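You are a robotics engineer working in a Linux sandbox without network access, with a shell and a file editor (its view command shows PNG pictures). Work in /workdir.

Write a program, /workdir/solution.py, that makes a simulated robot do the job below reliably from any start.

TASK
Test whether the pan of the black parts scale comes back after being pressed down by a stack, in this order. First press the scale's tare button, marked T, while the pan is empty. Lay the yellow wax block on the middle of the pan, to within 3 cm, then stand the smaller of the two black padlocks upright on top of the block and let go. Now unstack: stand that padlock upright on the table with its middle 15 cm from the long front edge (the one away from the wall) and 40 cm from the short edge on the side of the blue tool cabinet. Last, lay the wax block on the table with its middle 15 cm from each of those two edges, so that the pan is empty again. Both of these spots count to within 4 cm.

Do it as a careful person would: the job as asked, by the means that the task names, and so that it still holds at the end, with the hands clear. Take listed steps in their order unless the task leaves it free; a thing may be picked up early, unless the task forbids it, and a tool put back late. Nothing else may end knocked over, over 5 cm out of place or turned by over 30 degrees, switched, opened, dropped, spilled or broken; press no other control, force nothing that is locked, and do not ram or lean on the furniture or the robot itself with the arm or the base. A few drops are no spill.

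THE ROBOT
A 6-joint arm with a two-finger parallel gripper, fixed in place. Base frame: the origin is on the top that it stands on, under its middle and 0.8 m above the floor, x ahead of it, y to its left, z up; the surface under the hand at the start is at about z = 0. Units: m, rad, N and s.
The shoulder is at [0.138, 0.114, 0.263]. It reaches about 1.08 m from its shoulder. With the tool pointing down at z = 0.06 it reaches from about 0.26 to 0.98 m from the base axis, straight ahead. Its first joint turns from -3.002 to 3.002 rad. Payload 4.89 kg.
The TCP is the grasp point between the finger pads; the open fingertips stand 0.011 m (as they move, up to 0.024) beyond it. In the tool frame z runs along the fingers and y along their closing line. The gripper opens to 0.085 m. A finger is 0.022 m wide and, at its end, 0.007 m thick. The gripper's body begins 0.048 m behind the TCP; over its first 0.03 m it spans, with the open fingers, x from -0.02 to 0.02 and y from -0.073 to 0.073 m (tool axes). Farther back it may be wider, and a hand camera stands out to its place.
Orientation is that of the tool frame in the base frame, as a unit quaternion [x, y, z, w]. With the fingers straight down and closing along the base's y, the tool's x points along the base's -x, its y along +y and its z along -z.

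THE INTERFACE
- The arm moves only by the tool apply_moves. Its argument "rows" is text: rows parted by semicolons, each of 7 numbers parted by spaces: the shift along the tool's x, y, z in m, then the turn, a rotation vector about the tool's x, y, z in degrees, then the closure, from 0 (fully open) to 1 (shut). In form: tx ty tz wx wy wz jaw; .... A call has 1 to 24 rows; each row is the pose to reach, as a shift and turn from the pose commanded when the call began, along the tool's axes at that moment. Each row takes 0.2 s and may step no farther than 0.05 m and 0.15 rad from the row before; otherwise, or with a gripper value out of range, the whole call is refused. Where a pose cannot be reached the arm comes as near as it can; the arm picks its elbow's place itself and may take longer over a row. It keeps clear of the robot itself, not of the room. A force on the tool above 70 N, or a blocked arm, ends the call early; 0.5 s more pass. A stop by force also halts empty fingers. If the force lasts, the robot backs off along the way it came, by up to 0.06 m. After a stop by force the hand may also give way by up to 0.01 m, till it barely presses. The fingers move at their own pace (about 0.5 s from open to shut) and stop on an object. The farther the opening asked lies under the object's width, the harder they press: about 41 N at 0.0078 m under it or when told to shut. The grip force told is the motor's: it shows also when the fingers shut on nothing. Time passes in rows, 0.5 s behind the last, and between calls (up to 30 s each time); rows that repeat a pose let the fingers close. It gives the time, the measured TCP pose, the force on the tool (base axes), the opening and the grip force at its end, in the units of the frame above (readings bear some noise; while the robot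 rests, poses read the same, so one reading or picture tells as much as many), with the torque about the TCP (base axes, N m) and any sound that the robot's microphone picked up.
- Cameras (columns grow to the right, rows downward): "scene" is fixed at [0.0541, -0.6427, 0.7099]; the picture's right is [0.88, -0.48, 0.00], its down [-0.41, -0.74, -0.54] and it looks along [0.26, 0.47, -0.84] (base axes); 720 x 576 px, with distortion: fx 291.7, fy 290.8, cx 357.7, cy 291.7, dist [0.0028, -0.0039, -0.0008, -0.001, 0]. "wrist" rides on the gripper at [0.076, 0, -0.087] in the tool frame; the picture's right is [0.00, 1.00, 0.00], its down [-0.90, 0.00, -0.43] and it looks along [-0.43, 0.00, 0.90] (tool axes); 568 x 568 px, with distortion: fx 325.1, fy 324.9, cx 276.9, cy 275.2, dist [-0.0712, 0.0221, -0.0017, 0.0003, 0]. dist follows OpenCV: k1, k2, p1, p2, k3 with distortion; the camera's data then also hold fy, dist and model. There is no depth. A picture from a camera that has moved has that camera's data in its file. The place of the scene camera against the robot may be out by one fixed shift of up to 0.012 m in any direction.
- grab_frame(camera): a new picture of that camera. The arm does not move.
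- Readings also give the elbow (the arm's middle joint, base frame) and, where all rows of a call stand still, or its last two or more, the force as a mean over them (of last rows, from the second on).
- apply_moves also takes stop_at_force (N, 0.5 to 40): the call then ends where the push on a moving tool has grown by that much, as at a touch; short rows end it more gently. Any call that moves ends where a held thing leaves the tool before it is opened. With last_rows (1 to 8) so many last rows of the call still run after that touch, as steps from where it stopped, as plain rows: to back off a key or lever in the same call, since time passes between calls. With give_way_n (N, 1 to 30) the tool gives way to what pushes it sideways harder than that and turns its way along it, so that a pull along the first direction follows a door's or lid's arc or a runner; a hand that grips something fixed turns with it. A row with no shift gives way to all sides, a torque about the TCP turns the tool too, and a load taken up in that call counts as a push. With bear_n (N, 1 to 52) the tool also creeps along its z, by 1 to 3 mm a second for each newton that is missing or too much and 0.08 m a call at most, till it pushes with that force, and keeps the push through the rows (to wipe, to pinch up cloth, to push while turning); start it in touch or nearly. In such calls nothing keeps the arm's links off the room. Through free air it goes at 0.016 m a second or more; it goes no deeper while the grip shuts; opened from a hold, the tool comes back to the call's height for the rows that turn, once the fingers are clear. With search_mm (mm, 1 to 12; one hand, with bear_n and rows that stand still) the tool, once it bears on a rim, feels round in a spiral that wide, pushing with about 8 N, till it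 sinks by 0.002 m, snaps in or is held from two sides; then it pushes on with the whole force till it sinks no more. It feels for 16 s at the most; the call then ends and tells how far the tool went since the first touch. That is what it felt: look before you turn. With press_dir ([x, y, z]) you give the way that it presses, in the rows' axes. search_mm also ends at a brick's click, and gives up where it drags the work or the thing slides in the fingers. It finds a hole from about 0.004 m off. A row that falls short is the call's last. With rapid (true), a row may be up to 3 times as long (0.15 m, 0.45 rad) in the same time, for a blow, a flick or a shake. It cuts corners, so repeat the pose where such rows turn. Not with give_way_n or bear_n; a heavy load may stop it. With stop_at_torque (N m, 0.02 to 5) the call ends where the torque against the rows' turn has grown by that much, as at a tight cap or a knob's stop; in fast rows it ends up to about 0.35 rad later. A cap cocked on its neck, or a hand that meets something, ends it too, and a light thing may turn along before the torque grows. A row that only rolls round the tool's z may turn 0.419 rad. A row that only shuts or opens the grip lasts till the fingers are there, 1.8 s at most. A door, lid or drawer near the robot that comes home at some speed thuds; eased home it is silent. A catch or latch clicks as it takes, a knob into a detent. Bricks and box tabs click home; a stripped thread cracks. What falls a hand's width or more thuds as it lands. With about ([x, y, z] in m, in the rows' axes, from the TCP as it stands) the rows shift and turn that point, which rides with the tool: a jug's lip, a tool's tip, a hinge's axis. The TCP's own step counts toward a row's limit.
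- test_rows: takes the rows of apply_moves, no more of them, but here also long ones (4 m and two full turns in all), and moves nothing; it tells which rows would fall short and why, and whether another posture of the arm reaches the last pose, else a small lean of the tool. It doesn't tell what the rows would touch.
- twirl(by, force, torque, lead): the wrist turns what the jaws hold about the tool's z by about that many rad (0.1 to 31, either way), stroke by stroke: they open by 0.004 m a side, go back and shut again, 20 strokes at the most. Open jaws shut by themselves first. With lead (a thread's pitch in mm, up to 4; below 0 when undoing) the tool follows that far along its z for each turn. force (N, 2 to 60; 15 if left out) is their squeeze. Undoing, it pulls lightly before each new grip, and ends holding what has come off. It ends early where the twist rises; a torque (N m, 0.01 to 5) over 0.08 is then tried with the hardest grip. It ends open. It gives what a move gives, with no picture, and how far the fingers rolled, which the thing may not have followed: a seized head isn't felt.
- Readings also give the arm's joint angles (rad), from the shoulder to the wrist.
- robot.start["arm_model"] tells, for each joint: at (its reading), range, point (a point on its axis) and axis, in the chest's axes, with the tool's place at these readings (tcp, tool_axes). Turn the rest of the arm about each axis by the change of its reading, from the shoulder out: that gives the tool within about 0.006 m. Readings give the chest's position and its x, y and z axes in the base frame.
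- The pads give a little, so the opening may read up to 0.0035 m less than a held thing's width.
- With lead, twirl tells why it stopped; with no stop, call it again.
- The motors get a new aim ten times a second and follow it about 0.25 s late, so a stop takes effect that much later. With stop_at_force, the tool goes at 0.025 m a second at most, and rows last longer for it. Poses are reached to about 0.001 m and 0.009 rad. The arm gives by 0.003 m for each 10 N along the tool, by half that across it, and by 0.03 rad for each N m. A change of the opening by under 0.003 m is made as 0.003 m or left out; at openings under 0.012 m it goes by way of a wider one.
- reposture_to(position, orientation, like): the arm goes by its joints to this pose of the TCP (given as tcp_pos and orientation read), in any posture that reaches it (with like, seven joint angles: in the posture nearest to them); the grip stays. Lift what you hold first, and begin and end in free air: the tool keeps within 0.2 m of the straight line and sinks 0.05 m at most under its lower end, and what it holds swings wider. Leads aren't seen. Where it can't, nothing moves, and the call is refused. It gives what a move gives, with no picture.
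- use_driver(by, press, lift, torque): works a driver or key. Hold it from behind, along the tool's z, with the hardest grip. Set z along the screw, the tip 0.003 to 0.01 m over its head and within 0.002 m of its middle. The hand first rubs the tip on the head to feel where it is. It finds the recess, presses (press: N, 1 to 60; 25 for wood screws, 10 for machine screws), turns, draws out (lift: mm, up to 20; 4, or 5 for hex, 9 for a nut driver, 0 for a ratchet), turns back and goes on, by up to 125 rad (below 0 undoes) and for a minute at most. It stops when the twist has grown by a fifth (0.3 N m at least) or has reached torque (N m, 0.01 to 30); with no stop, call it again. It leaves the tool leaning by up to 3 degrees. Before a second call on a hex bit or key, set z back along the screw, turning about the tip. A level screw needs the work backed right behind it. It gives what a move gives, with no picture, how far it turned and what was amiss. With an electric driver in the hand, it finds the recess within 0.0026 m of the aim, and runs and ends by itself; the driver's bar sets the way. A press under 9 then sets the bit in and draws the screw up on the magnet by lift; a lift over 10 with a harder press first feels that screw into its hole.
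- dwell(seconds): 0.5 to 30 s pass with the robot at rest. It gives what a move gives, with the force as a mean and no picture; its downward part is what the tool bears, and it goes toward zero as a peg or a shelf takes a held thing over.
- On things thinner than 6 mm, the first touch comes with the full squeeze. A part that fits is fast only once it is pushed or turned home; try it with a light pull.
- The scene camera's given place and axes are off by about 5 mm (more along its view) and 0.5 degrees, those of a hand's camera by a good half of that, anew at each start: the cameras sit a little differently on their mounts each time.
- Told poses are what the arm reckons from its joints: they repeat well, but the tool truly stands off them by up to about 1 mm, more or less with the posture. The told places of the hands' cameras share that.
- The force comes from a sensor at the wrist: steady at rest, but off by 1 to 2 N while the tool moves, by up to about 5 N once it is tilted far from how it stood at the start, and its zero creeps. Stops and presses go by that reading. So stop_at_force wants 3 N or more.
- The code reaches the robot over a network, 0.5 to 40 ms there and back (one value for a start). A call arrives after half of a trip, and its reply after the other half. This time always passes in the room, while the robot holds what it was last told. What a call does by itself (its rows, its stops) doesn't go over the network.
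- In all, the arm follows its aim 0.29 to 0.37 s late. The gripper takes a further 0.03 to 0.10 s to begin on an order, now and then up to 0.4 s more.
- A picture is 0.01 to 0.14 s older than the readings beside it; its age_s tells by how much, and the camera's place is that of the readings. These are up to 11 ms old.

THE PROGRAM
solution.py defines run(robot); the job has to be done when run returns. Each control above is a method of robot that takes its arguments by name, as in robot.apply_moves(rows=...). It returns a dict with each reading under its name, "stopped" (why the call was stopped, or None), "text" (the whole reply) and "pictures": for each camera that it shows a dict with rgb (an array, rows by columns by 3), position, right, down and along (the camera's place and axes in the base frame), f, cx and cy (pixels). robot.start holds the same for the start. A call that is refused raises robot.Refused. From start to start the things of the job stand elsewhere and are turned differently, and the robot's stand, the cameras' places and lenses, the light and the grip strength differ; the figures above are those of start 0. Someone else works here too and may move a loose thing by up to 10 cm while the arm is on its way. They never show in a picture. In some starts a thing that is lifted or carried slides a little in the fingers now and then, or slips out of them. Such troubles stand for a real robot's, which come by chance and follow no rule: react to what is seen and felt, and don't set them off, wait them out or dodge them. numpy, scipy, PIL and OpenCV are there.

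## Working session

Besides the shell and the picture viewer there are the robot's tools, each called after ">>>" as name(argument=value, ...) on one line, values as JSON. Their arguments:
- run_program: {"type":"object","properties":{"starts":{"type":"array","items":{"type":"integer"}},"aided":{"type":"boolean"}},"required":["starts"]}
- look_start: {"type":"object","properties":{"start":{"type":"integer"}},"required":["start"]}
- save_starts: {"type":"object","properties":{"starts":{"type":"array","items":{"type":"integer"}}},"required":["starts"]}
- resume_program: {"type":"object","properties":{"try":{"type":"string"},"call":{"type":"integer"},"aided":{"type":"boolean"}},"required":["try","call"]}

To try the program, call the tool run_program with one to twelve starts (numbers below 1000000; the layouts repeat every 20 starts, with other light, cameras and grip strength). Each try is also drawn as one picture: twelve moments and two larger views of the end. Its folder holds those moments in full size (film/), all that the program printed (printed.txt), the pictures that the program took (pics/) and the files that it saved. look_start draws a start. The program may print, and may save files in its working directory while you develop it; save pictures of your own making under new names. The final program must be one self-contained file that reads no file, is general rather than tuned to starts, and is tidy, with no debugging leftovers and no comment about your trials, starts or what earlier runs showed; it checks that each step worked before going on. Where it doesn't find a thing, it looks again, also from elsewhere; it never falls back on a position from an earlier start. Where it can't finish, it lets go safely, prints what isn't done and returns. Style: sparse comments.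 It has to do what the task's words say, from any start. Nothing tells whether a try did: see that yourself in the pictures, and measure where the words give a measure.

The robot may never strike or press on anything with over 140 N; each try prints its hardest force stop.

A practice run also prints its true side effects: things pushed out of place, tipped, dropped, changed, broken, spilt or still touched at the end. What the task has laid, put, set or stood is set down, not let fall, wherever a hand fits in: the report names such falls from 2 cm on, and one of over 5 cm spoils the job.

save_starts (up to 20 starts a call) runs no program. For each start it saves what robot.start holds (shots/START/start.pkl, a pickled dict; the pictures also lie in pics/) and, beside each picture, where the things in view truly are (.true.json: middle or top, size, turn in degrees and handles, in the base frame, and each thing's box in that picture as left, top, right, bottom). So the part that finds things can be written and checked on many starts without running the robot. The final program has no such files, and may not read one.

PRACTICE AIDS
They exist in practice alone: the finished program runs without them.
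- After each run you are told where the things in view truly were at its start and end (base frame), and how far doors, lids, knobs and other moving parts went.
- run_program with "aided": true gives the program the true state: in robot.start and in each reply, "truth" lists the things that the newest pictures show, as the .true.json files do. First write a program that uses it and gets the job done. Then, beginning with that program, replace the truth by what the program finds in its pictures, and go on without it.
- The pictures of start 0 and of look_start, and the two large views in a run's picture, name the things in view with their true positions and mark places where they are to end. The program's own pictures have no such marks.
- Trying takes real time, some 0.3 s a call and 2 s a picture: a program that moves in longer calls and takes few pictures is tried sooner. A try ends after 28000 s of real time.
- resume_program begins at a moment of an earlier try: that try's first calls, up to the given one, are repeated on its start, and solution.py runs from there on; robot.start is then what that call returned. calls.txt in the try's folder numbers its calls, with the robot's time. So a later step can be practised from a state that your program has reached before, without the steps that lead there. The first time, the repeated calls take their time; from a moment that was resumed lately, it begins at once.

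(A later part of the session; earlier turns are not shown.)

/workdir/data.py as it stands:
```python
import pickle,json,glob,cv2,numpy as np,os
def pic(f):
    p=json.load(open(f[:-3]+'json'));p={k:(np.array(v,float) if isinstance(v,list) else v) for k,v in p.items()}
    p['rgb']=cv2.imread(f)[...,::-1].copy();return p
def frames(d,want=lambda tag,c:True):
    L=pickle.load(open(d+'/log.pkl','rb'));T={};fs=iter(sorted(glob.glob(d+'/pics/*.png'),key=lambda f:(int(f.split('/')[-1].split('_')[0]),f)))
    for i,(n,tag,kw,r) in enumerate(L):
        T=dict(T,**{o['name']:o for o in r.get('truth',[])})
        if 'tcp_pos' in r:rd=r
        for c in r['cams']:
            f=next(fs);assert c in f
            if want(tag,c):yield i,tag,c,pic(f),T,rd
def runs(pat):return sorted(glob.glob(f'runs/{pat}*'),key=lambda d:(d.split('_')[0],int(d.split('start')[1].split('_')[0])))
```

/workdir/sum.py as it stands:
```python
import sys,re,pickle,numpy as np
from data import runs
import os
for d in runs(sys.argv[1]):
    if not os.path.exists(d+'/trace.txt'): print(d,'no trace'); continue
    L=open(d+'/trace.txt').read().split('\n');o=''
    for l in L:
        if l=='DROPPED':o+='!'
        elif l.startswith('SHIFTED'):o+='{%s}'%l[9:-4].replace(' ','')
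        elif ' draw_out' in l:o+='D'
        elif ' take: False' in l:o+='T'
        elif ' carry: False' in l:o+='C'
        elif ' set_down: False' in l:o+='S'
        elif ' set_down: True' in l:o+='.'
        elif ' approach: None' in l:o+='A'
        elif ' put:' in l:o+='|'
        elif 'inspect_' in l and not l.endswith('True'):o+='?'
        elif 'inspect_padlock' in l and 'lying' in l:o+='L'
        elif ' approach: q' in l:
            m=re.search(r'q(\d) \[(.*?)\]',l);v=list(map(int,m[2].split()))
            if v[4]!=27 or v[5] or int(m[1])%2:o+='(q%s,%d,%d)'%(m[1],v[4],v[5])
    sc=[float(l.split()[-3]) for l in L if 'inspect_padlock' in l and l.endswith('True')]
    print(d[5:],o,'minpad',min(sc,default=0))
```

View /workdir/v/a.png

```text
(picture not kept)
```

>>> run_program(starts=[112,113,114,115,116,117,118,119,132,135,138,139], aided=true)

```text
start 112: the program ran to its end; ended at 266 s after 135 calls; force stops 0; side effects: none; picture: runs/018_start112/film.png
truly, at the start (base frame, m): parts scale tare button middle [0.954, -0.482, 0.019], slid to -0.0 (shut 0.0, open 0.002); wax block middle [0.815, -0.532, 0.014], turned -125.0 degrees; parts scale pan top [0.989, -0.369, 0.018], turned -45.0 degrees; small padlock middle [0.444, 0.045, 0.017], turned -170.0 degrees; wooden table top top [0.442, 0.018, 0.0], turned -45.0 degrees; twenty-four millimetre spanner middle [0.467, -0.19, 0.005], turned 136.0 degrees; big padlock shackle middle [0.634, -0.121, 0.052], slid to 0.0001 (shut 0.0, open 0.011); small padlock shackle middle [0.444, 0.045, 0.044], slid to 0.0001 (shut 0.0, open 0.008); twenty-two millimetre spanner middle [0.266, 0.0, 0.004], turned -43.0 degrees; big padlock middle [0.635, -0.122, 0.019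], turned -37.0 degrees; large lock nut middle [0.619, -0.308, 0.013], turned -45.0 degrees; small lock nut middle [0.679, -0.368, 0.012], turned -45.0 degrees; seventeen millimetre spanner middle [0.434, 0.161, 0.003], turned -64.0 degrees; washer middle [0.783, -0.243, 0.015], turned -45.0 degrees
truly, at the end (base frame, m): wax block middle [0.687, -0.63, 0.014], turned -166.0 degrees; small padlock middle [0.51, -0.455, 0.017], turned -69.0 degrees; wooden table top top [0.442, 0.018, 0.0], turned -45.0 degrees; small padlock shackle middle [0.51, -0.454, 0.044], slid to 0.0001 (shut 0.0, open 0.008); wing nut middle [0.739, -0.428, 0.018], turned -45.0 degrees; small lock nut middle [0.679, -0.368, 0.012], turned -45.0 degrees; large lock nut middle [0.619, -0.308, 0.013], turned -45.0 degrees; nut middle [0.813, -0.264, 0.018], turned -45.0 degrees; parts scale middle [0.976, -0.382, 0.009], turned -45.0 degrees; washer middle [0.783, -0.243, 0.015], turned -45.0 degrees; steel parts dish middle [0.806, -0.24, 0.021], turned -45.0 degrees
truly, parts that move: parts scale tare button slides from 0 (shut) to 2 (open) mm: -0 at the start, -0 to 1.7 on the way, -0 at the end; big padlock shackle slides from 0 (shut) to 11 (open) mm: 0.1 at the start, 0.1 to 0.1 on the way, 0.1 at the end; small padlock shackle slides from 0 (shut) to 8 (open) mm: 0.1 at the start, 0.1 to 0.1 on the way, 0.1 at the end; blue padlock shackle slides from 0 (shut) to 9 (open) mm: 0.1 at the start, 0.1 to 0.1 on the way, 0.1 at the end; hasp turns from 0 (shut) to 175 (open) degrees: 0 at the start, 0 to 0 on the way, 0 at the end; green padlock shackle slides from 0 (shut) to 8 (open) mm: 0.1 at the start, 0.1 to 0.1 on the way, 0.1 at the end; wooden box lid turns from 0 (shut)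 to 105 (open) degrees: -0 at the start, -0 to -0 on the way, -0 at the end; bench lamp switch slides from 0 (shut) to 2 (open) mm: -0 at the start, -0 to -0 on the way, -0 at the end
Done.

start 113: the program ran to its end; ended at 258 s after 134 calls; force stops 0; side effects: none; picture: runs/018_start113/film.png
truly, at the start (base frame, m): parts scale tare button middle [0.919, -0.446, 0.019], slid to -0.0 (shut 0.0, open 0.002); wax block middle [0.667, -0.528, 0.014], turned 151.0 degrees; parts scale pan top [0.953, -0.334, 0.018], turned -45.0 degrees; small padlock middle [0.408, 0.08, 0.017], turned -170.0 degrees; wooden table top top [0.407, 0.053, 0.0], turned -45.0 degrees; large lock nut middle [0.583, -0.272, 0.013], turned -45.0 degrees; small lock nut middle [0.643, -0.332, 0.012], turned -45.0 degrees; twenty-four millimetre spanner middle [0.432, -0.155, 0.005], turned 136.0 degrees; big padlock shackle middle [0.599, -0.086, 0.052], slid to 0.0001 (shut 0.0, open 0.011); wing nut middle [0.704, -0.392, 0.018], turned -45.0 degrees; big padlock middle [0.599, -0.086, 0.019], turned -37.0 degrees; washer middle [0.748, -0.208, 0.015], turned -45.0 degrees; nut middle [0.778, -0.229, 0.018], turned -45.0 degrees; steel parts dish middle [0.771, -0.205, 0.021], turned -45.0 degrees; bolt middle [0.782, -0.185, 0.023], turned -35.0 degrees
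truly, at the end (base frame, m): parts scale tare button middle [0.919, -0.446, 0.019], slid to -0.0 (shut 0.0, open 0.002); wax block middle [0.653, -0.594, 0.014], turned 165.0 degrees; small padlock middle [0.477, -0.416, 0.017], turned -75.0 degrees; wooden table top top [0.407, 0.053, 0.0], turned -45.0 degrees; wing nut middle [0.704, -0.392, 0.018], turned -45.0 degrees; small padlock shackle middle [0.477, -0.416, 0.044], slid to 0.0001 (shut 0.0, open 0.008); small lock nut middle [0.643, -0.332, 0.012], turned -45.0 degrees; large lock nut middle [0.583, -0.272, 0.013], turned -45.0 degrees; parts scale middle [0.94, -0.346, 0.009], turned -45.0 degrees; washer middle [0.748, -0.208, 0.015], turned -45.0 degrees; steel parts dish middle [0.771, -0.205, 0.021], turned -45.0 degrees
truly, parts that move: parts scale tare button slides from 0 (shut) to 2 (open) mm: -0 at the start, -0 to 1 on the way, -0 at the end; big padlock shackle slides from 0 (shut) to 11 (open) mm: 0.1 at the start, 0.1 to 0.1 on the way, 0.1 at the end; small padlock shackle slides from 0 (shut) to 8 (open) mm: 0.1 at the start, 0.1 to 0.1 on the way, 0.1 at the end; blue padlock shackle slides from 0 (shut) to 9 (open) mm: 0.1 at the start, 0.1 to 0.1 on the way, 0.1 at the end; bench lamp switch slides from 0 (shut) to 2 (open) mm: -0 at the start, -0 to -0 on the way, -0 at the end
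Done.

start 114: the program ran to its end; ended at 350 s after 183 calls; force stops 0; side effects: none; picture: runs/018_start114/film.png
truly, at the start (base frame, m): parts scale tare button middle [0.919, -0.446, 0.019], slid to -0.0 (shut 0.0, open 0.002); wax block middle [0.703, -0.541, 0.014], turned -55.0 degrees; parts scale pan top [0.953, -0.333, 0.018], turned -45.0 degrees; small padlock middle [0.408, 0.081, 0.017], turned -170.0 degrees; wooden table top top [0.407, 0.053, 0.0], turned -45.0 degrees; twenty-four millimetre spanner middle [0.432, -0.155, 0.005], turned 136.0 degrees; large lock nut middle [0.583, -0.272, 0.013], turned -45.0 degrees; small lock nut middle [0.644, -0.332, 0.012], turned -45.0 degrees; wing nut middle [0.704, -0.392, 0.018], turned -45.0 degrees
truly, at the end (base frame, m): parts scale tare button middle [0.919, -0.446, 0.019], slid to -0.0 (shut 0.0, open 0.002); wax block middle [0.651, -0.597, 0.014], turned -70.0 degrees; small padlock middle [0.474, -0.42, 0.017], turned -155.0 degrees; wooden table top top [0.407, 0.053, 0.0], turned -45.0 degrees; wing nut middle [0.704, -0.392, 0.018], turned -45.0 degrees; small padlock shackle middle [0.474, -0.42, 0.044], slid to 0.0001 (shut 0.0, open 0.008); small lock nut middle [0.644, -0.332, 0.012], turned -45.0 degrees; large lock nut middle [0.583, -0.272, 0.013], turned -45.0 degrees; nut middle [0.778, -0.229, 0.018], turned -45.0 degrees; parts scale middle [0.941, -0.346, 0.009], turned -45.0 degrees; washer middle [0.748, -0.208, 0.015], turned -45.0 degrees; steel parts dish middle [0.771, -0.205, 0.021], turned -45.0 degrees; bolt middle [0.782, -0.185, 0.023], turned -35.0 degrees
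truly, parts that move: parts scale tare button slides from 0 (shut) to 2 (open) mm: -0 at the start, -0 to 1.3 on the way, -0 at the end; small padlock shackle slides from 0 (shut) to 8 (open) mm: 0.1 at the start, 0.1 to 0.1 on the way, 0.1 at the end; big padlock shackle slides from 0 (shut) to 11 (open) mm: 0.1 at the start, 0.1 to 0.1 on the way, 0.1 at the end; blue padlock shackle slides from 0 (shut) to 9 (open) mm: 0.1 at the start, 0.1 to 0.1 on the way, 0.1 at the end; bench lamp switch slides from 0 (shut) to 2 (open) mm: -0 at the start, -0 to -0 on the way, -0 at the end; small padlock cylinder turns from 0 (shut) to 75 (open) degrees: -0 at the start, -0 to -0 on the way, -0 at the end
Done.

start 115: the program ran to its end; ended at 258 s after 130 calls; force stops 0; side effects: none; picture: runs/018_start115/film.png
truly, at the start (base frame, m): parts scale tare button middle [0.919, -0.517, 0.019], slid to -0.0 (shut 0.0, open 0.002); wax block middle [0.492, -0.665, 0.014], turned -11.0 degrees; parts scale pan top [0.953, -0.404, 0.018], turned -45.0 degrees; small padlock middle [0.408, 0.01, 0.017], turned -170.0 degrees; wooden table top top [0.407, -0.018, 0.0], turned -45.0 degrees
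truly, at the end (base frame, m): parts scale tare button middle [0.919, -0.517, 0.019], slid to -0.0 (shut 0.0, open 0.002); wax block middle [0.652, -0.668, 0.014], turned -10.0 degrees; parts scale pan top [0.953, -0.404, 0.018], turned -45.0 degrees; small padlock middle [0.476, -0.49, 0.017], turned -1.0 degrees; wooden table top top [0.407, -0.018, 0.0], turned -45.0 degrees; small padlock shackle middle [0.475, -0.49, 0.044], slid to 0.0001 (shut 0.0, open 0.008); wing nut middle [0.704, -0.463, 0.018], turned -45.0 degrees; small lock nut middle [0.644, -0.403, 0.012], turned -45.0 degrees; large lock nut middle [0.583, -0.343, 0.013], turned -45.0 degrees; nut middle [0.778, -0.3, 0.018], turned -45.0 degrees; parts scale middle [0.941, -0.417, 0.009], turned -45.0 degrees; washer middle [0.748, -0.278, 0.015], turned -45.0 degrees; steel parts dish middle [0.771, -0.275, 0.021], turned -45.0 degrees
truly, parts that move: parts scale tare button slides from 0 (shut) to 2 (open) mm: -0 at the start, -0 to 1.6 on the way, -0 at the end; big padlock shackle slides from 0 (shut) to 11 (open) mm: 0.1 at the start, 0.1 to 0.1 on the way, 0.1 at the end; small padlock shackle slides from 0 (shut) to 8 (open) mm: 0.1 at the start, 0.1 to 0.1 on the way, 0.1 at the end; blue padlock shackle slides from 0 (shut) to 9 (open) mm: 0.1 at the start, 0.1 to 0.1 on the way, 0.1 at the end; bench lamp switch slides from 0 (shut) to 2 (open) mm: -0 at the start, -0 to -0 on the way, -0 at the end
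Done.

start 116: the program ran to its end; ended at 273 s after 137 calls; force stops 0; side effects: none; picture: runs/018_start116/film.png
truly, at the start (base frame, m): parts scale tare button middle [0.954, -0.481, 0.019], slid to -0.0 (shut 0.0, open 0.002); wax block middle [0.571, -0.443, 0.014], turned -119.0 degrees; parts scale pan top [0.989, -0.369, 0.018], turned -45.0 degrees; small padlock middle [0.444, 0.045, 0.017], turned -170.0 degrees; wooden table top top [0.442, 0.018, 0.0], turned -45.0 degrees; twenty-four millimetre spanner middle [0.467, -0.19, 0.005], turned 136.0 degrees
truly, at the end (base frame, m): wax block middle [0.687, -0.63, 0.014], turned -175.0 degrees; small padlock middle [0.509, -0.452, 0.017], turned -69.0 degrees; wooden table top top [0.442, 0.018, 0.0], turned -45.0 degrees; small padlock shackle middle [0.509, -0.452, 0.044], slid to 0.0001 (shut 0.0, open 0.008); wing nut middle [0.739, -0.428, 0.018], turned -45.0 degrees; small lock nut middle [0.679, -0.367, 0.012], turned -45.0 degrees; large lock nut middle [0.619, -0.307, 0.013], turned -45.0 degrees; nut middle [0.813, -0.264, 0.018], turned -45.0 degrees; parts scale middle [0.976, -0.381, 0.009], turned -45.0 degrees; washer middle [0.784, -0.243, 0.015], turned -45.0 degrees; steel parts dish middle [0.806, -0.24, 0.021], turned -45.0 degrees
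truly, parts that move: parts scale tare button slides from 0 (shut) to 2 (open) mm: -0 at the start, -0 to 1.1 on the way, -0 at the end; big padlock shackle slides from 0 (shut) to 11 (open) mm: 0.1 at the start, 0.1 to 0.1 on the way, 0.1 at the end; small padlock shackle slides from 0 (shut) to 8 (open) mm: 0.1 at the start, 0.1 to 0.1 on the way, 0.1 at the end; blue padlock shackle slides from 0 (shut) to 9 (open) mm: 0.1 at the start, 0.1 to 0.1 on the way, 0.1 at the end; hasp turns from 0 (shut) to 175 (open) degrees: 0 at the start, 0 to 0 on the way, 0 at the end; wooden box lid turns from 0 (shut) to 105 (open) degrees: -0 at the start, -0 to -0 on the way, -0 at the end; green padlock shackle slides from 0 (shut) to 8 (open) mm: 0.1 at the start, 0.1 to 0.1 on the way, 0.1 at the end; bench lamp switch slides from 0 (shut) to 2 (open) mm: -0 at the start, -0 to -0 on the way, -0 at the end
Done.

start 117: the program ran to its end; ended at 269 s after 133 calls; force stops 0; side effects: none; picture: runs/018_start117/film.png
truly, at the start (base frame, m): parts scale tare button middle [0.919, -0.446, 0.019], slid to -0.0 (shut 0.0, open 0.002); wax block middle [0.436, -0.526, 0.014], turned 54.0 degrees; parts scale pan top [0.953, -0.334, 0.018], turned -45.0 degrees; small padlock middle [0.408, 0.08, 0.017], turned -170.0 degrees; wooden table top top [0.407, 0.053, 0.0], turned -45.0 degrees; twenty-four millimetre spanner middle [0.432, -0.155, 0.005], turned 136.0 degrees; large lock nut middle [0.583, -0.272, 0.013], turned -45.0 degrees; big padlock shackle middle [0.599, -0.086, 0.052], slid to 0.0001 (shut 0.0, open 0.011); big padlock middle [0.599, -0.086, 0.019], turned -37.0 degrees; small lock nut middle [0.643, -0.332, 0.012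], turned -45.0 degrees; small padlock shackle middle [0.409, 0.081, 0.044], slid to 0.0001 (shut 0.0, open 0.008); twenty-two millimetre spanner middle [0.231, 0.035, 0.004], turned -43.0 degrees; washer middle [0.748, -0.208, 0.015], turned -45.0 degrees; wing nut middle [0.704, -0.392, 0.018], turned -45.0 degrees; steel parts dish middle [0.771, -0.205, 0.021], turned -45.0 degrees; bolt middle [0.782, -0.185, 0.023], turned -35.0 degrees
truly, at the end (base frame, m): wax block middle [0.651, -0.595, 0.014], turned 25.0 degrees; parts scale pan top [0.953, -0.334, 0.018], turned -45.0 degrees; small padlock middle [0.473, -0.418, 0.017], turned -74.0 degrees; wooden table top top [0.407, 0.053, 0.0], turned -45.0 degrees; small padlock shackle middle [0.473, -0.417, 0.044], slid to 0.0001 (shut 0.0, open 0.008); wing nut middle [0.704, -0.392, 0.018], turned -45.0 degrees; small lock nut middle [0.643, -0.332, 0.012], turned -45.0 degrees; large lock nut middle [0.583, -0.272, 0.013], turned -45.0 degrees; nut middle [0.778, -0.229, 0.018], turned -45.0 degrees; parts scale middle [0.94, -0.346, 0.009], turned -45.0 degrees; washer middle [0.748, -0.208, 0.015], turned -45.0 degrees
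truly, parts that move: parts scale tare button slides from 0 (shut) to 2 (open) mm: -0 at the start, -0 to -0 on the way, -0 at the end; big padlock shackle slides from 0 (shut) to 11 (open) mm: 0.1 at the start, 0.1 to 0.1 on the way, 0.1 at the end; small padlock shackle slides from 0 (shut) to 8 (open) mm: 0.1 at the start, 0.1 to 0.1 on the way, 0.1 at the end; blue padlock shackle slides from 0 (shut) to 9 (open) mm: 0.1 at the start, 0.1 to 0.1 on the way, 0.1 at the end; hasp turns from 0 (shut) to 175 (open) degrees: 0 at the start, 0 to 0 on the way, 0 at the end; green padlock shackle slides from 0 (shut) to 8 (open) mm: 0.1 at the start, 0.1 to 0.1 on the way, 0.1 at the end; bench lamp switch slides from 0 (shut) to 2 (open) mm: -0 at the start, -0 to -0 on the way, -0 at the end
Done.

start 118: the program ran to its end; ended at 241 s after 128 calls; force stops 0; side effects: none; picture: runs/018_start118/film.png
truly, at the start (base frame, m): parts scale tare button middle [0.883, -0.41, 0.019], slid to -0.0 (shut 0.0, open 0.002); wax block middle [0.465, -0.46, 0.014], turned -72.0 degrees; parts scale pan top [0.918, -0.298, 0.018], turned -45.0 degrees; small padlock middle [0.373, 0.116, 0.017], turned -170.0 degrees; wooden table top top [0.371, 0.089, 0.0], turned -45.0 degrees; small padlock shackle middle [0.374, 0.116, 0.044], slid to 0.0001 (shut 0.0, open 0.008); big padlock shackle middle [0.563, -0.05, 0.052], slid to 0.0001 (shut 0.0, open 0.011); big padlock middle [0.564, -0.051, 0.019], turned -37.0 degrees; twenty-four millimetre spanner middle [0.397, -0.119, 0.005], turned 136.0 degrees; seventeen millimetre spanner middle [0.363, 0.232, 0.003], turned -64.0 degrees; nineteen millimetre spanner middle [0.454, 0.259, 0.004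], turned -95.0 degrees; twenty-two millimetre spanner middle [0.196, 0.07, 0.004], turned -43.0 degrees; large lock nut middle [0.548, -0.237, 0.013], turned -45.0 degrees; washer middle [0.713, -0.172, 0.015], turned -45.0 degrees; bolt middle [0.747, -0.15, 0.023], turned -35.0 degrees; steel parts dish middle [0.735, -0.169, 0.021], turned -45.0 degrees
truly, at the end (base frame, m): wax block middle [0.616, -0.561, 0.014], turned -70.0 degrees; small padlock middle [0.439, -0.382, 0.017], turned -90.0 degrees; wing nut middle [0.668, -0.357, 0.018], turned -45.0 degrees; small padlock shackle middle [0.439, -0.382, 0.044], slid to 0.0001 (shut 0.0, open 0.008); parts scale middle [0.905, -0.311, 0.009], turned -45.0 degrees; steel parts dish middle [0.735, -0.169, 0.021], turned -45.0 degrees
truly, parts that move: parts scale tare button slides from 0 (shut) to 2 (open) mm: -0 at the start, -0 to 1.2 on the way, -0 at the end; small padlock shackle slides from 0 (shut) to 8 (open) mm: 0.1 at the start, 0.1 to 0.1 on the way, 0.1 at the end; big padlock shackle slides from 0 (shut) to 11 (open) mm: 0.1 at the start, 0.1 to 0.1 on the way, 0.1 at the end; blue padlock shackle slides from 0 (shut) to 9 (open) mm: 0.1 at the start, 0.1 to 0.1 on the way, 0.1 at the end; hasp turns from 0 (shut) to 175 (open) degrees: 0 at the start, 0 to 0 on the way, 0 at the end; bench lamp switch slides from 0 (shut) to 2 (open) mm: -0 at the start, -0 to -0 on the way, -0 at the end
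Done.

start 119: the program ran to its end; ended at 273 s after 134 calls; force stops 0; side effects: none; picture: runs/018_start119/film.png
truly, at the start (base frame, m): parts scale tare button middle [0.919, -0.446, 0.019], slid to -0.0 (shut 0.0, open 0.002); wax block middle [0.425, -0.544, 0.014], turned -48.0 degrees; parts scale pan top [0.953, -0.333, 0.018], turned -45.0 degrees; small padlock middle [0.408, 0.081, 0.017], turned -170.0 degrees; wooden table top top [0.407, 0.053, 0.0], turned -45.0 degrees; big padlock shackle middle [0.599, -0.086, 0.052], slid to 0.0001 (shut 0.0, open 0.011); big padlock middle [0.599, -0.086, 0.019], turned -37.0 degrees; small padlock shackle middle [0.409, 0.081, 0.044], slid to 0.0001 (shut 0.0, open 0.008); twenty-four millimetre spanner middle [0.432, -0.155, 0.005], turned 136.0 degrees; large lock nut middle [0.583, -0.272, 0.013], turned -45.0 degrees; seventeen millimetre spanner middle [0.399, 0.197, 0.003], turned -64.0 degrees; twenty-two millimetre spanner middle [0.231, 0.035, 0.004], turned -43.0 degrees; nineteen millimetre spanner middle [0.489, 0.224, 0.004], turned -95.0 degrees; washer middle [0.748, -0.208, 0.015], turned -45.0 degrees; bolt middle [0.782, -0.185, 0.023], turned -35.0 degrees; small lock nut middle [0.644, -0.332, 0.012], turned -45.0 degrees
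truly, at the end (base frame, m): parts scale tare button middle [0.919, -0.446, 0.019], slid to -0.0 (shut 0.0, open 0.002); wax block middle [0.652, -0.596, 0.014], turned -15.0 degrees; small padlock middle [0.475, -0.417, 0.017], turned -75.0 degrees; wooden table top top [0.407, 0.053, 0.0], turned -45.0 degrees; small padlock shackle middle [0.474, -0.416, 0.044], slid to 0.0001 (shut 0.0, open 0.008); wing nut middle [0.704, -0.392, 0.018], turned -45.0 degrees; small lock nut middle [0.644, -0.332, 0.012], turned -45.0 degrees; parts scale middle [0.941, -0.346, 0.009], turned -45.0 degrees; steel parts dish middle [0.771, -0.205, 0.021], turned -45.0 degrees
truly, parts that move: parts scale tare button slides from 0 (shut) to 2 (open) mm: -0 at the start, -0 to 1.5 on the way, -0 at the end; big padlock shackle slides from 0 (shut) to 11 (open) mm: 0.1 at the start, 0.1 to 0.1 on the way, 0.1 at the end; small padlock shackle slides from 0 (shut) to 8 (open) mm: 0.1 at the start, 0.1 to 0.1 on the way, 0.1 at the end; blue padlock shackle slides from 0 (shut) to 9 (open) mm: 0.1 at the start, 0.1 to 0.1 on the way, 0.1 at the end; bench lamp switch slides from 0 (shut) to 2 (open) mm: -0 at the start, -0 to -0 on the way, -0 at the end
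Done.

start 132: the program ran to its end; ended at 244 s after 132 calls; force stops 0; side effects: none; picture: runs/018_start132/film.png
truly, at the start (base frame, m): parts scale tare button middle [0.954, -0.482, 0.019], slid to -0.0 (shut 0.0, open 0.002); wax block middle [0.815, -0.532, 0.014], turned -125.0 degrees; parts scale pan top [0.989, -0.369, 0.018], turned -45.0 degrees; small padlock middle [0.444, 0.045, 0.017], turned -170.0 degrees; wooden table top top [0.442, 0.018, 0.0], turned -45.0 degrees; twenty-four millimetre spanner middle [0.467, -0.19, 0.005], turned 136.0 degrees
truly, at the end (base frame, m): parts scale tare button middle [0.954, -0.482, 0.019], slid to -0.0 (shut 0.0, open 0.002); wax block middle [0.685, -0.632, 0.014], turned -69.0 degrees; small padlock middle [0.508, -0.454, 0.017], turned -70.0 degrees; wooden table top top [0.442, 0.018, 0.0], turned -45.0 degrees; wing nut middle [0.739, -0.428, 0.018], turned -45.0 degrees; small padlock shackle middle [0.508, -0.453, 0.044], slid to 0.0001 (shut 0.0, open 0.008); small lock nut middle [0.679, -0.368, 0.012], turned -45.0 degrees; large lock nut middle [0.619, -0.308, 0.013], turned -45.0 degrees; nut middle [0.813, -0.264, 0.018], turned -45.0 degrees; parts scale middle [0.976, -0.382, 0.009], turned -45.0 degrees; washer middle [0.783, -0.243, 0.015], turned -45.0 degrees; steel parts dish middle [0.806, -0.24, 0.021], turned -45.0 degrees; bolt middle [0.817, -0.221, 0.023], turned -35.0 degrees
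truly, parts that move: parts scale tare button slides from 0 (shut) to 2 (open) mm: -0 at the start, -0 to 1.3 on the way, -0 at the end; small padlock shackle slides from 0 (shut) to 8 (open) mm: 0.1 at the start, 0.1 to 0.1 on the way, 0.1 at the end; big padlock shackle slides from 0 (shut) to 11 (open) mm: 0.1 at the start, 0.1 to 0.1 on the way, 0.1 at the end; blue padlock shackle slides from 0 (shut) to 9 (open) mm: 0.1 at the start, 0.1 to 0.1 on the way, 0.1 at the end; hasp turns from 0 (shut) to 175 (open) degrees: 0 at the start, 0 to 0 on the way, 0 at the end; green padlock shackle slides from 0 (shut) to 8 (open) mm: 0.1 at the start, 0.1 to 0.1 on the way, 0.1 at the end; bench lamp switch slides from 0 (shut) to 2 (open) mm: -0 at the start, -0 to -0 on the way, -0 at the end
Done.

start 135: the program ran to its end; ended at 510 s after 264 calls; force stops 0; side effects: none; picture: runs/018_start135/film.png
truly, at the start (base frame, m): parts scale tare button middle [0.919, -0.517, 0.019], slid to -0.0 (shut 0.0, open 0.002); wax block middle [0.491, -0.665, 0.014], turned -11.0 degrees; parts scale pan top [0.953, -0.404, 0.018], turned -45.0 degrees; small padlock middle [0.408, 0.01, 0.017], turned -170.0 degrees; wooden table top top [0.407, -0.018, 0.0], turned -45.0 degrees; large lock nut middle [0.583, -0.343, 0.013], turned -45.0 degrees; twenty-four millimetre spanner middle [0.432, -0.226, 0.005], turned 136.0 degrees; small lock nut middle [0.643, -0.403, 0.012], turned -45.0 degrees; big padlock shackle middle [0.599, -0.157, 0.052], slid to 0.0001 (shut 0.0, open 0.011); big padlock middle [0.599, -0.157, 0.019], turned -37.0 degrees; wing nut middle [0.704, -0.463, 0.018], turned -45.0 degrees; washer middle [0.748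, -0.279, 0.015], turned -45.0 degrees; nut middle [0.778, -0.3, 0.018], turned -45.0 degrees; steel parts dish middle [0.771, -0.276, 0.021], turned -45.0 degrees; bolt middle [0.782, -0.256, 0.023], turned -35.0 degrees; small padlock shackle middle [0.409, 0.01, 0.044], slid to 0.0001 (shut 0.0, open 0.008)
truly, at the end (base frame, m): parts scale tare button middle [0.919, -0.517, 0.019], slid to -0.0 (shut 0.0, open 0.002); wax block middle [0.652, -0.667, 0.014], turned -10.0 degrees; small padlock middle [0.476, -0.489, 0.017], turned 5.0 degrees; wooden table top top [0.407, -0.018, 0.0], turned -45.0 degrees; small padlock shackle middle [0.476, -0.489, 0.044], slid to 0.0001 (shut 0.0, open 0.008); wing nut middle [0.704, -0.463, 0.018], turned -45.0 degrees; small lock nut middle [0.643, -0.403, 0.012], turned -45.0 degrees; large lock nut middle [0.583, -0.343, 0.013], turned -45.0 degrees; parts scale middle [0.94, -0.417, 0.009], turned -45.0 degrees; washer middle [0.748, -0.279, 0.015], turned -45.0 degrees; steel parts dish middle [0.771, -0.276, 0.021], turned -45.0 degrees
truly, parts that move: parts scale tare button slides from 0 (shut) to 2 (open) mm: -0 at the start, -0 to 0.7 on the way, -0 at the end; big padlock shackle slides from 0 (shut) to 11 (open) mm: 0.1 at the start, 0.1 to 0.1 on the way, 0.1 at the end; small padlock shackle slides from 0 (shut) to 8 (open) mm: 0.1 at the start, 0.1 to 0.1 on the way, 0.1 at the end; blue padlock shackle slides from 0 (shut) to 9 (open) mm: 0.1 at the start, 0.1 to 0.1 on the way, 0.1 at the end; bench lamp switch slides from 0 (shut) to 2 (open) mm: -0 at the start, -0 to -0 on the way, -0 at the end; small padlock cylinder turns from 0 (shut) to 75 (open) degrees: -0 at the start, -0 to -0 on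 the way, -0 at the end
Done.

start 138: the program ran to its end; ended at 418 s after 212 calls; force stops 0; side effects: none; picture: runs/018_start138/film.png
truly, at the start (base frame, m): parts scale tare button middle [0.883, -0.41, 0.019], slid to -0.0 (shut 0.0, open 0.002); wax block middle [0.465, -0.46, 0.014], turned -72.0 degrees; parts scale pan top [0.918, -0.298, 0.018], turned -45.0 degrees; small padlock middle [0.373, 0.116, 0.017], turned -170.0 degrees; wooden table top top [0.371, 0.089, 0.0], turned -45.0 degrees; large lock nut middle [0.548, -0.237, 0.013], turned -45.0 degrees; small lock nut middle [0.608, -0.297, 0.012], turned -45.0 degrees; wing nut middle [0.668, -0.357, 0.018], turned -45.0 degrees; twenty-four millimetre spanner middle [0.397, -0.119, 0.005], turned 136.0 degrees
truly, at the end (base frame, m): wax block middle [0.617, -0.56, 0.014], turned -70.0 degrees; parts scale pan top [0.918, -0.298, 0.018], turned -45.0 degrees; small padlock middle [0.439, -0.381, 0.017], turned 105.0 degrees; wooden table top top [0.371, 0.089, 0.0], turned -45.0 degrees; wing nut middle [0.668, -0.357, 0.018], turned -45.0 degrees; small padlock shackle middle [0.44, -0.382, 0.044], slid to 0.0001 (shut 0.0, open 0.008); small lock nut middle [0.608, -0.297, 0.012], turned -45.0 degrees; large lock nut middle [0.548, -0.237, 0.013], turned -45.0 degrees; nut middle [0.743, -0.193, 0.018], turned -45.0 degrees; parts scale middle [0.905, -0.311, 0.009], turned -45.0 degrees; washer middle [0.713, -0.172, 0.015], turned -45.0 degrees; steel parts dish middle [0.735, -0.169, 0.021], turned -45.0 degrees; bolt middle [0.747, -0.15, 0.023], turned -35.0 degrees
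truly, parts that move: parts scale tare button slides from 0 (shut) to 2 (open) mm: -0 at the start, -0 to -0 on the way, -0 at the end; big padlock shackle slides from 0 (shut) to 11 (open) mm: 0.1 at the start, 0.1 to 0.1 on the way, 0.1 at the end; small padlock shackle slides from 0 (shut) to 8 (open) mm: 0.1 at the start, 0.1 to 0.1 on the way, 0.1 at the end; blue padlock shackle slides from 0 (shut) to 9 (open) mm: 0.1 at the start, 0.1 to 0.1 on the way, 0.1 at the end; hasp turns from 0 (shut) to 175 (open) degrees: 0 at the start, 0 to 0 on the way, 0 at the end; green padlock shackle slides from 0 (shut) to 8 (open) mm: 0.1 at the start, 0.1 to 0.1 on the way, 0.1 at the end; bench lamp switch slides from 0 (shut) to 2 (open) mm: -0 at the start, -0 to -0 on the way, -0 at the end; small padlock cylinder turns from 0 (shut) to 75 (open) degrees: -0 at the start, -0 to -0 on the way, -0 at the end
Done.

start 139: the program ran to its end; ended at 333 s after 169 calls; force stops 0; side effects: none; picture: runs/018_start139/film.png
truly, at the start (base frame, m): parts scale tare button middle [0.919, -0.446, 0.019], slid to -0.0 (shut 0.0, open 0.002); wax block middle [0.425, -0.544, 0.014], turned -48.0 degrees; parts scale pan top [0.953, -0.334, 0.018], turned -45.0 degrees; small padlock middle [0.408, 0.08, 0.017], turned -170.0 degrees; wooden table top top [0.407, 0.053, 0.0], turned -45.0 degrees; twenty-four millimetre spanner middle [0.432, -0.155, 0.005], turned 136.0 degrees; large lock nut middle [0.583, -0.272, 0.013], turned -45.0 degrees
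truly, at the end (base frame, m): parts scale tare button middle [0.919, -0.446, 0.019], slid to -0.0 (shut 0.0, open 0.002); wax block middle [0.65, -0.596, 0.014], turned -15.0 degrees; small padlock middle [0.474, -0.419, 0.017], turned 170.0 degrees; wooden table top top [0.407, 0.053, 0.0], turned -45.0 degrees; small padlock shackle middle [0.474, -0.419, 0.044], slid to 0.0001 (shut 0.0, open 0.008); wing nut middle [0.704, -0.392, 0.018], turned -45.0 degrees; small lock nut middle [0.643, -0.332, 0.012], turned -45.0 degrees; nut middle [0.778, -0.229, 0.018], turned -45.0 degrees; parts scale middle [0.94, -0.346, 0.009], turned -45.0 degrees; steel parts dish middle [0.771, -0.205, 0.021], turned -45.0 degrees
truly, parts that move: parts scale tare button slides from 0 (shut) to 2 (open) mm: -0 at the start, -0 to 1 on the way, -0 at the end; small padlock shackle slides from 0 (shut) to 8 (open) mm: 0.1 at the start, 0.1 to 0.1 on the way, 0.1 at the end; big padlock shackle slides from 0 (shut) to 11 (open) mm: 0.1 at the start, 0.1 to 0.1 on the way, 0.1 at the end; blue padlock shackle slides from 0 (shut) to 9 (open) mm: 0.1 at the start, 0.1 to 0.1 on the way, 0.1 at the end; bench lamp switch slides from 0 (shut) to 2 (open) mm: -0 at the start, -0 to -0 on the way, -0 at the end; small padlock cylinder turns from 0 (shut) to 75 (open) degrees: -0 at the start, -0 to -0 on the way, -0 at the end
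Done.
```

```bash
cd /workdir && sh build.sh && cmp solution.py final_017.py && echo same && wc -l solution.py && cat build.sh && python sum.py 018 2>&1 | tail -60
```

```text
same
1407 solution.py
cat src/head.py src/arm.py src/vision.py src/job.py "$@" > solution.py && python -c "import solution"
018_start112 .|.|.|.||| minpad 1.11
018_start113 .|.|.|.||| minpad 1.13
018_start114 .|(q2,27,-4)CL(q2,52,0)..|C.|.||| minpad 0.91
018_start115 .|(q2,27,-4).|.|.||| minpad 1.09
018_start116 .|.|.|.||| minpad 1.08
018_start117 .|.|.|.||| minpad 1.06
018_start118 .|.|.|.||| minpad 1.11
018_start119 .|(q2,27,-4).|.|.||| minpad 1.16
018_start132 (q0,27,4).|.|.|.||| minpad 1.04
018_start135 .|CL.L(q2,52,0)..|CL.L.L(q2,52,0).C.|.||| minpad 0.93
018_start138 .|CL(q2,52,0)..|CL.L(q2,52,0)..|.||| minpad 0.9
018_start139 .|(q0,27,-4)CL(q2,52,0)..|.|.||| minpad 1.12
```

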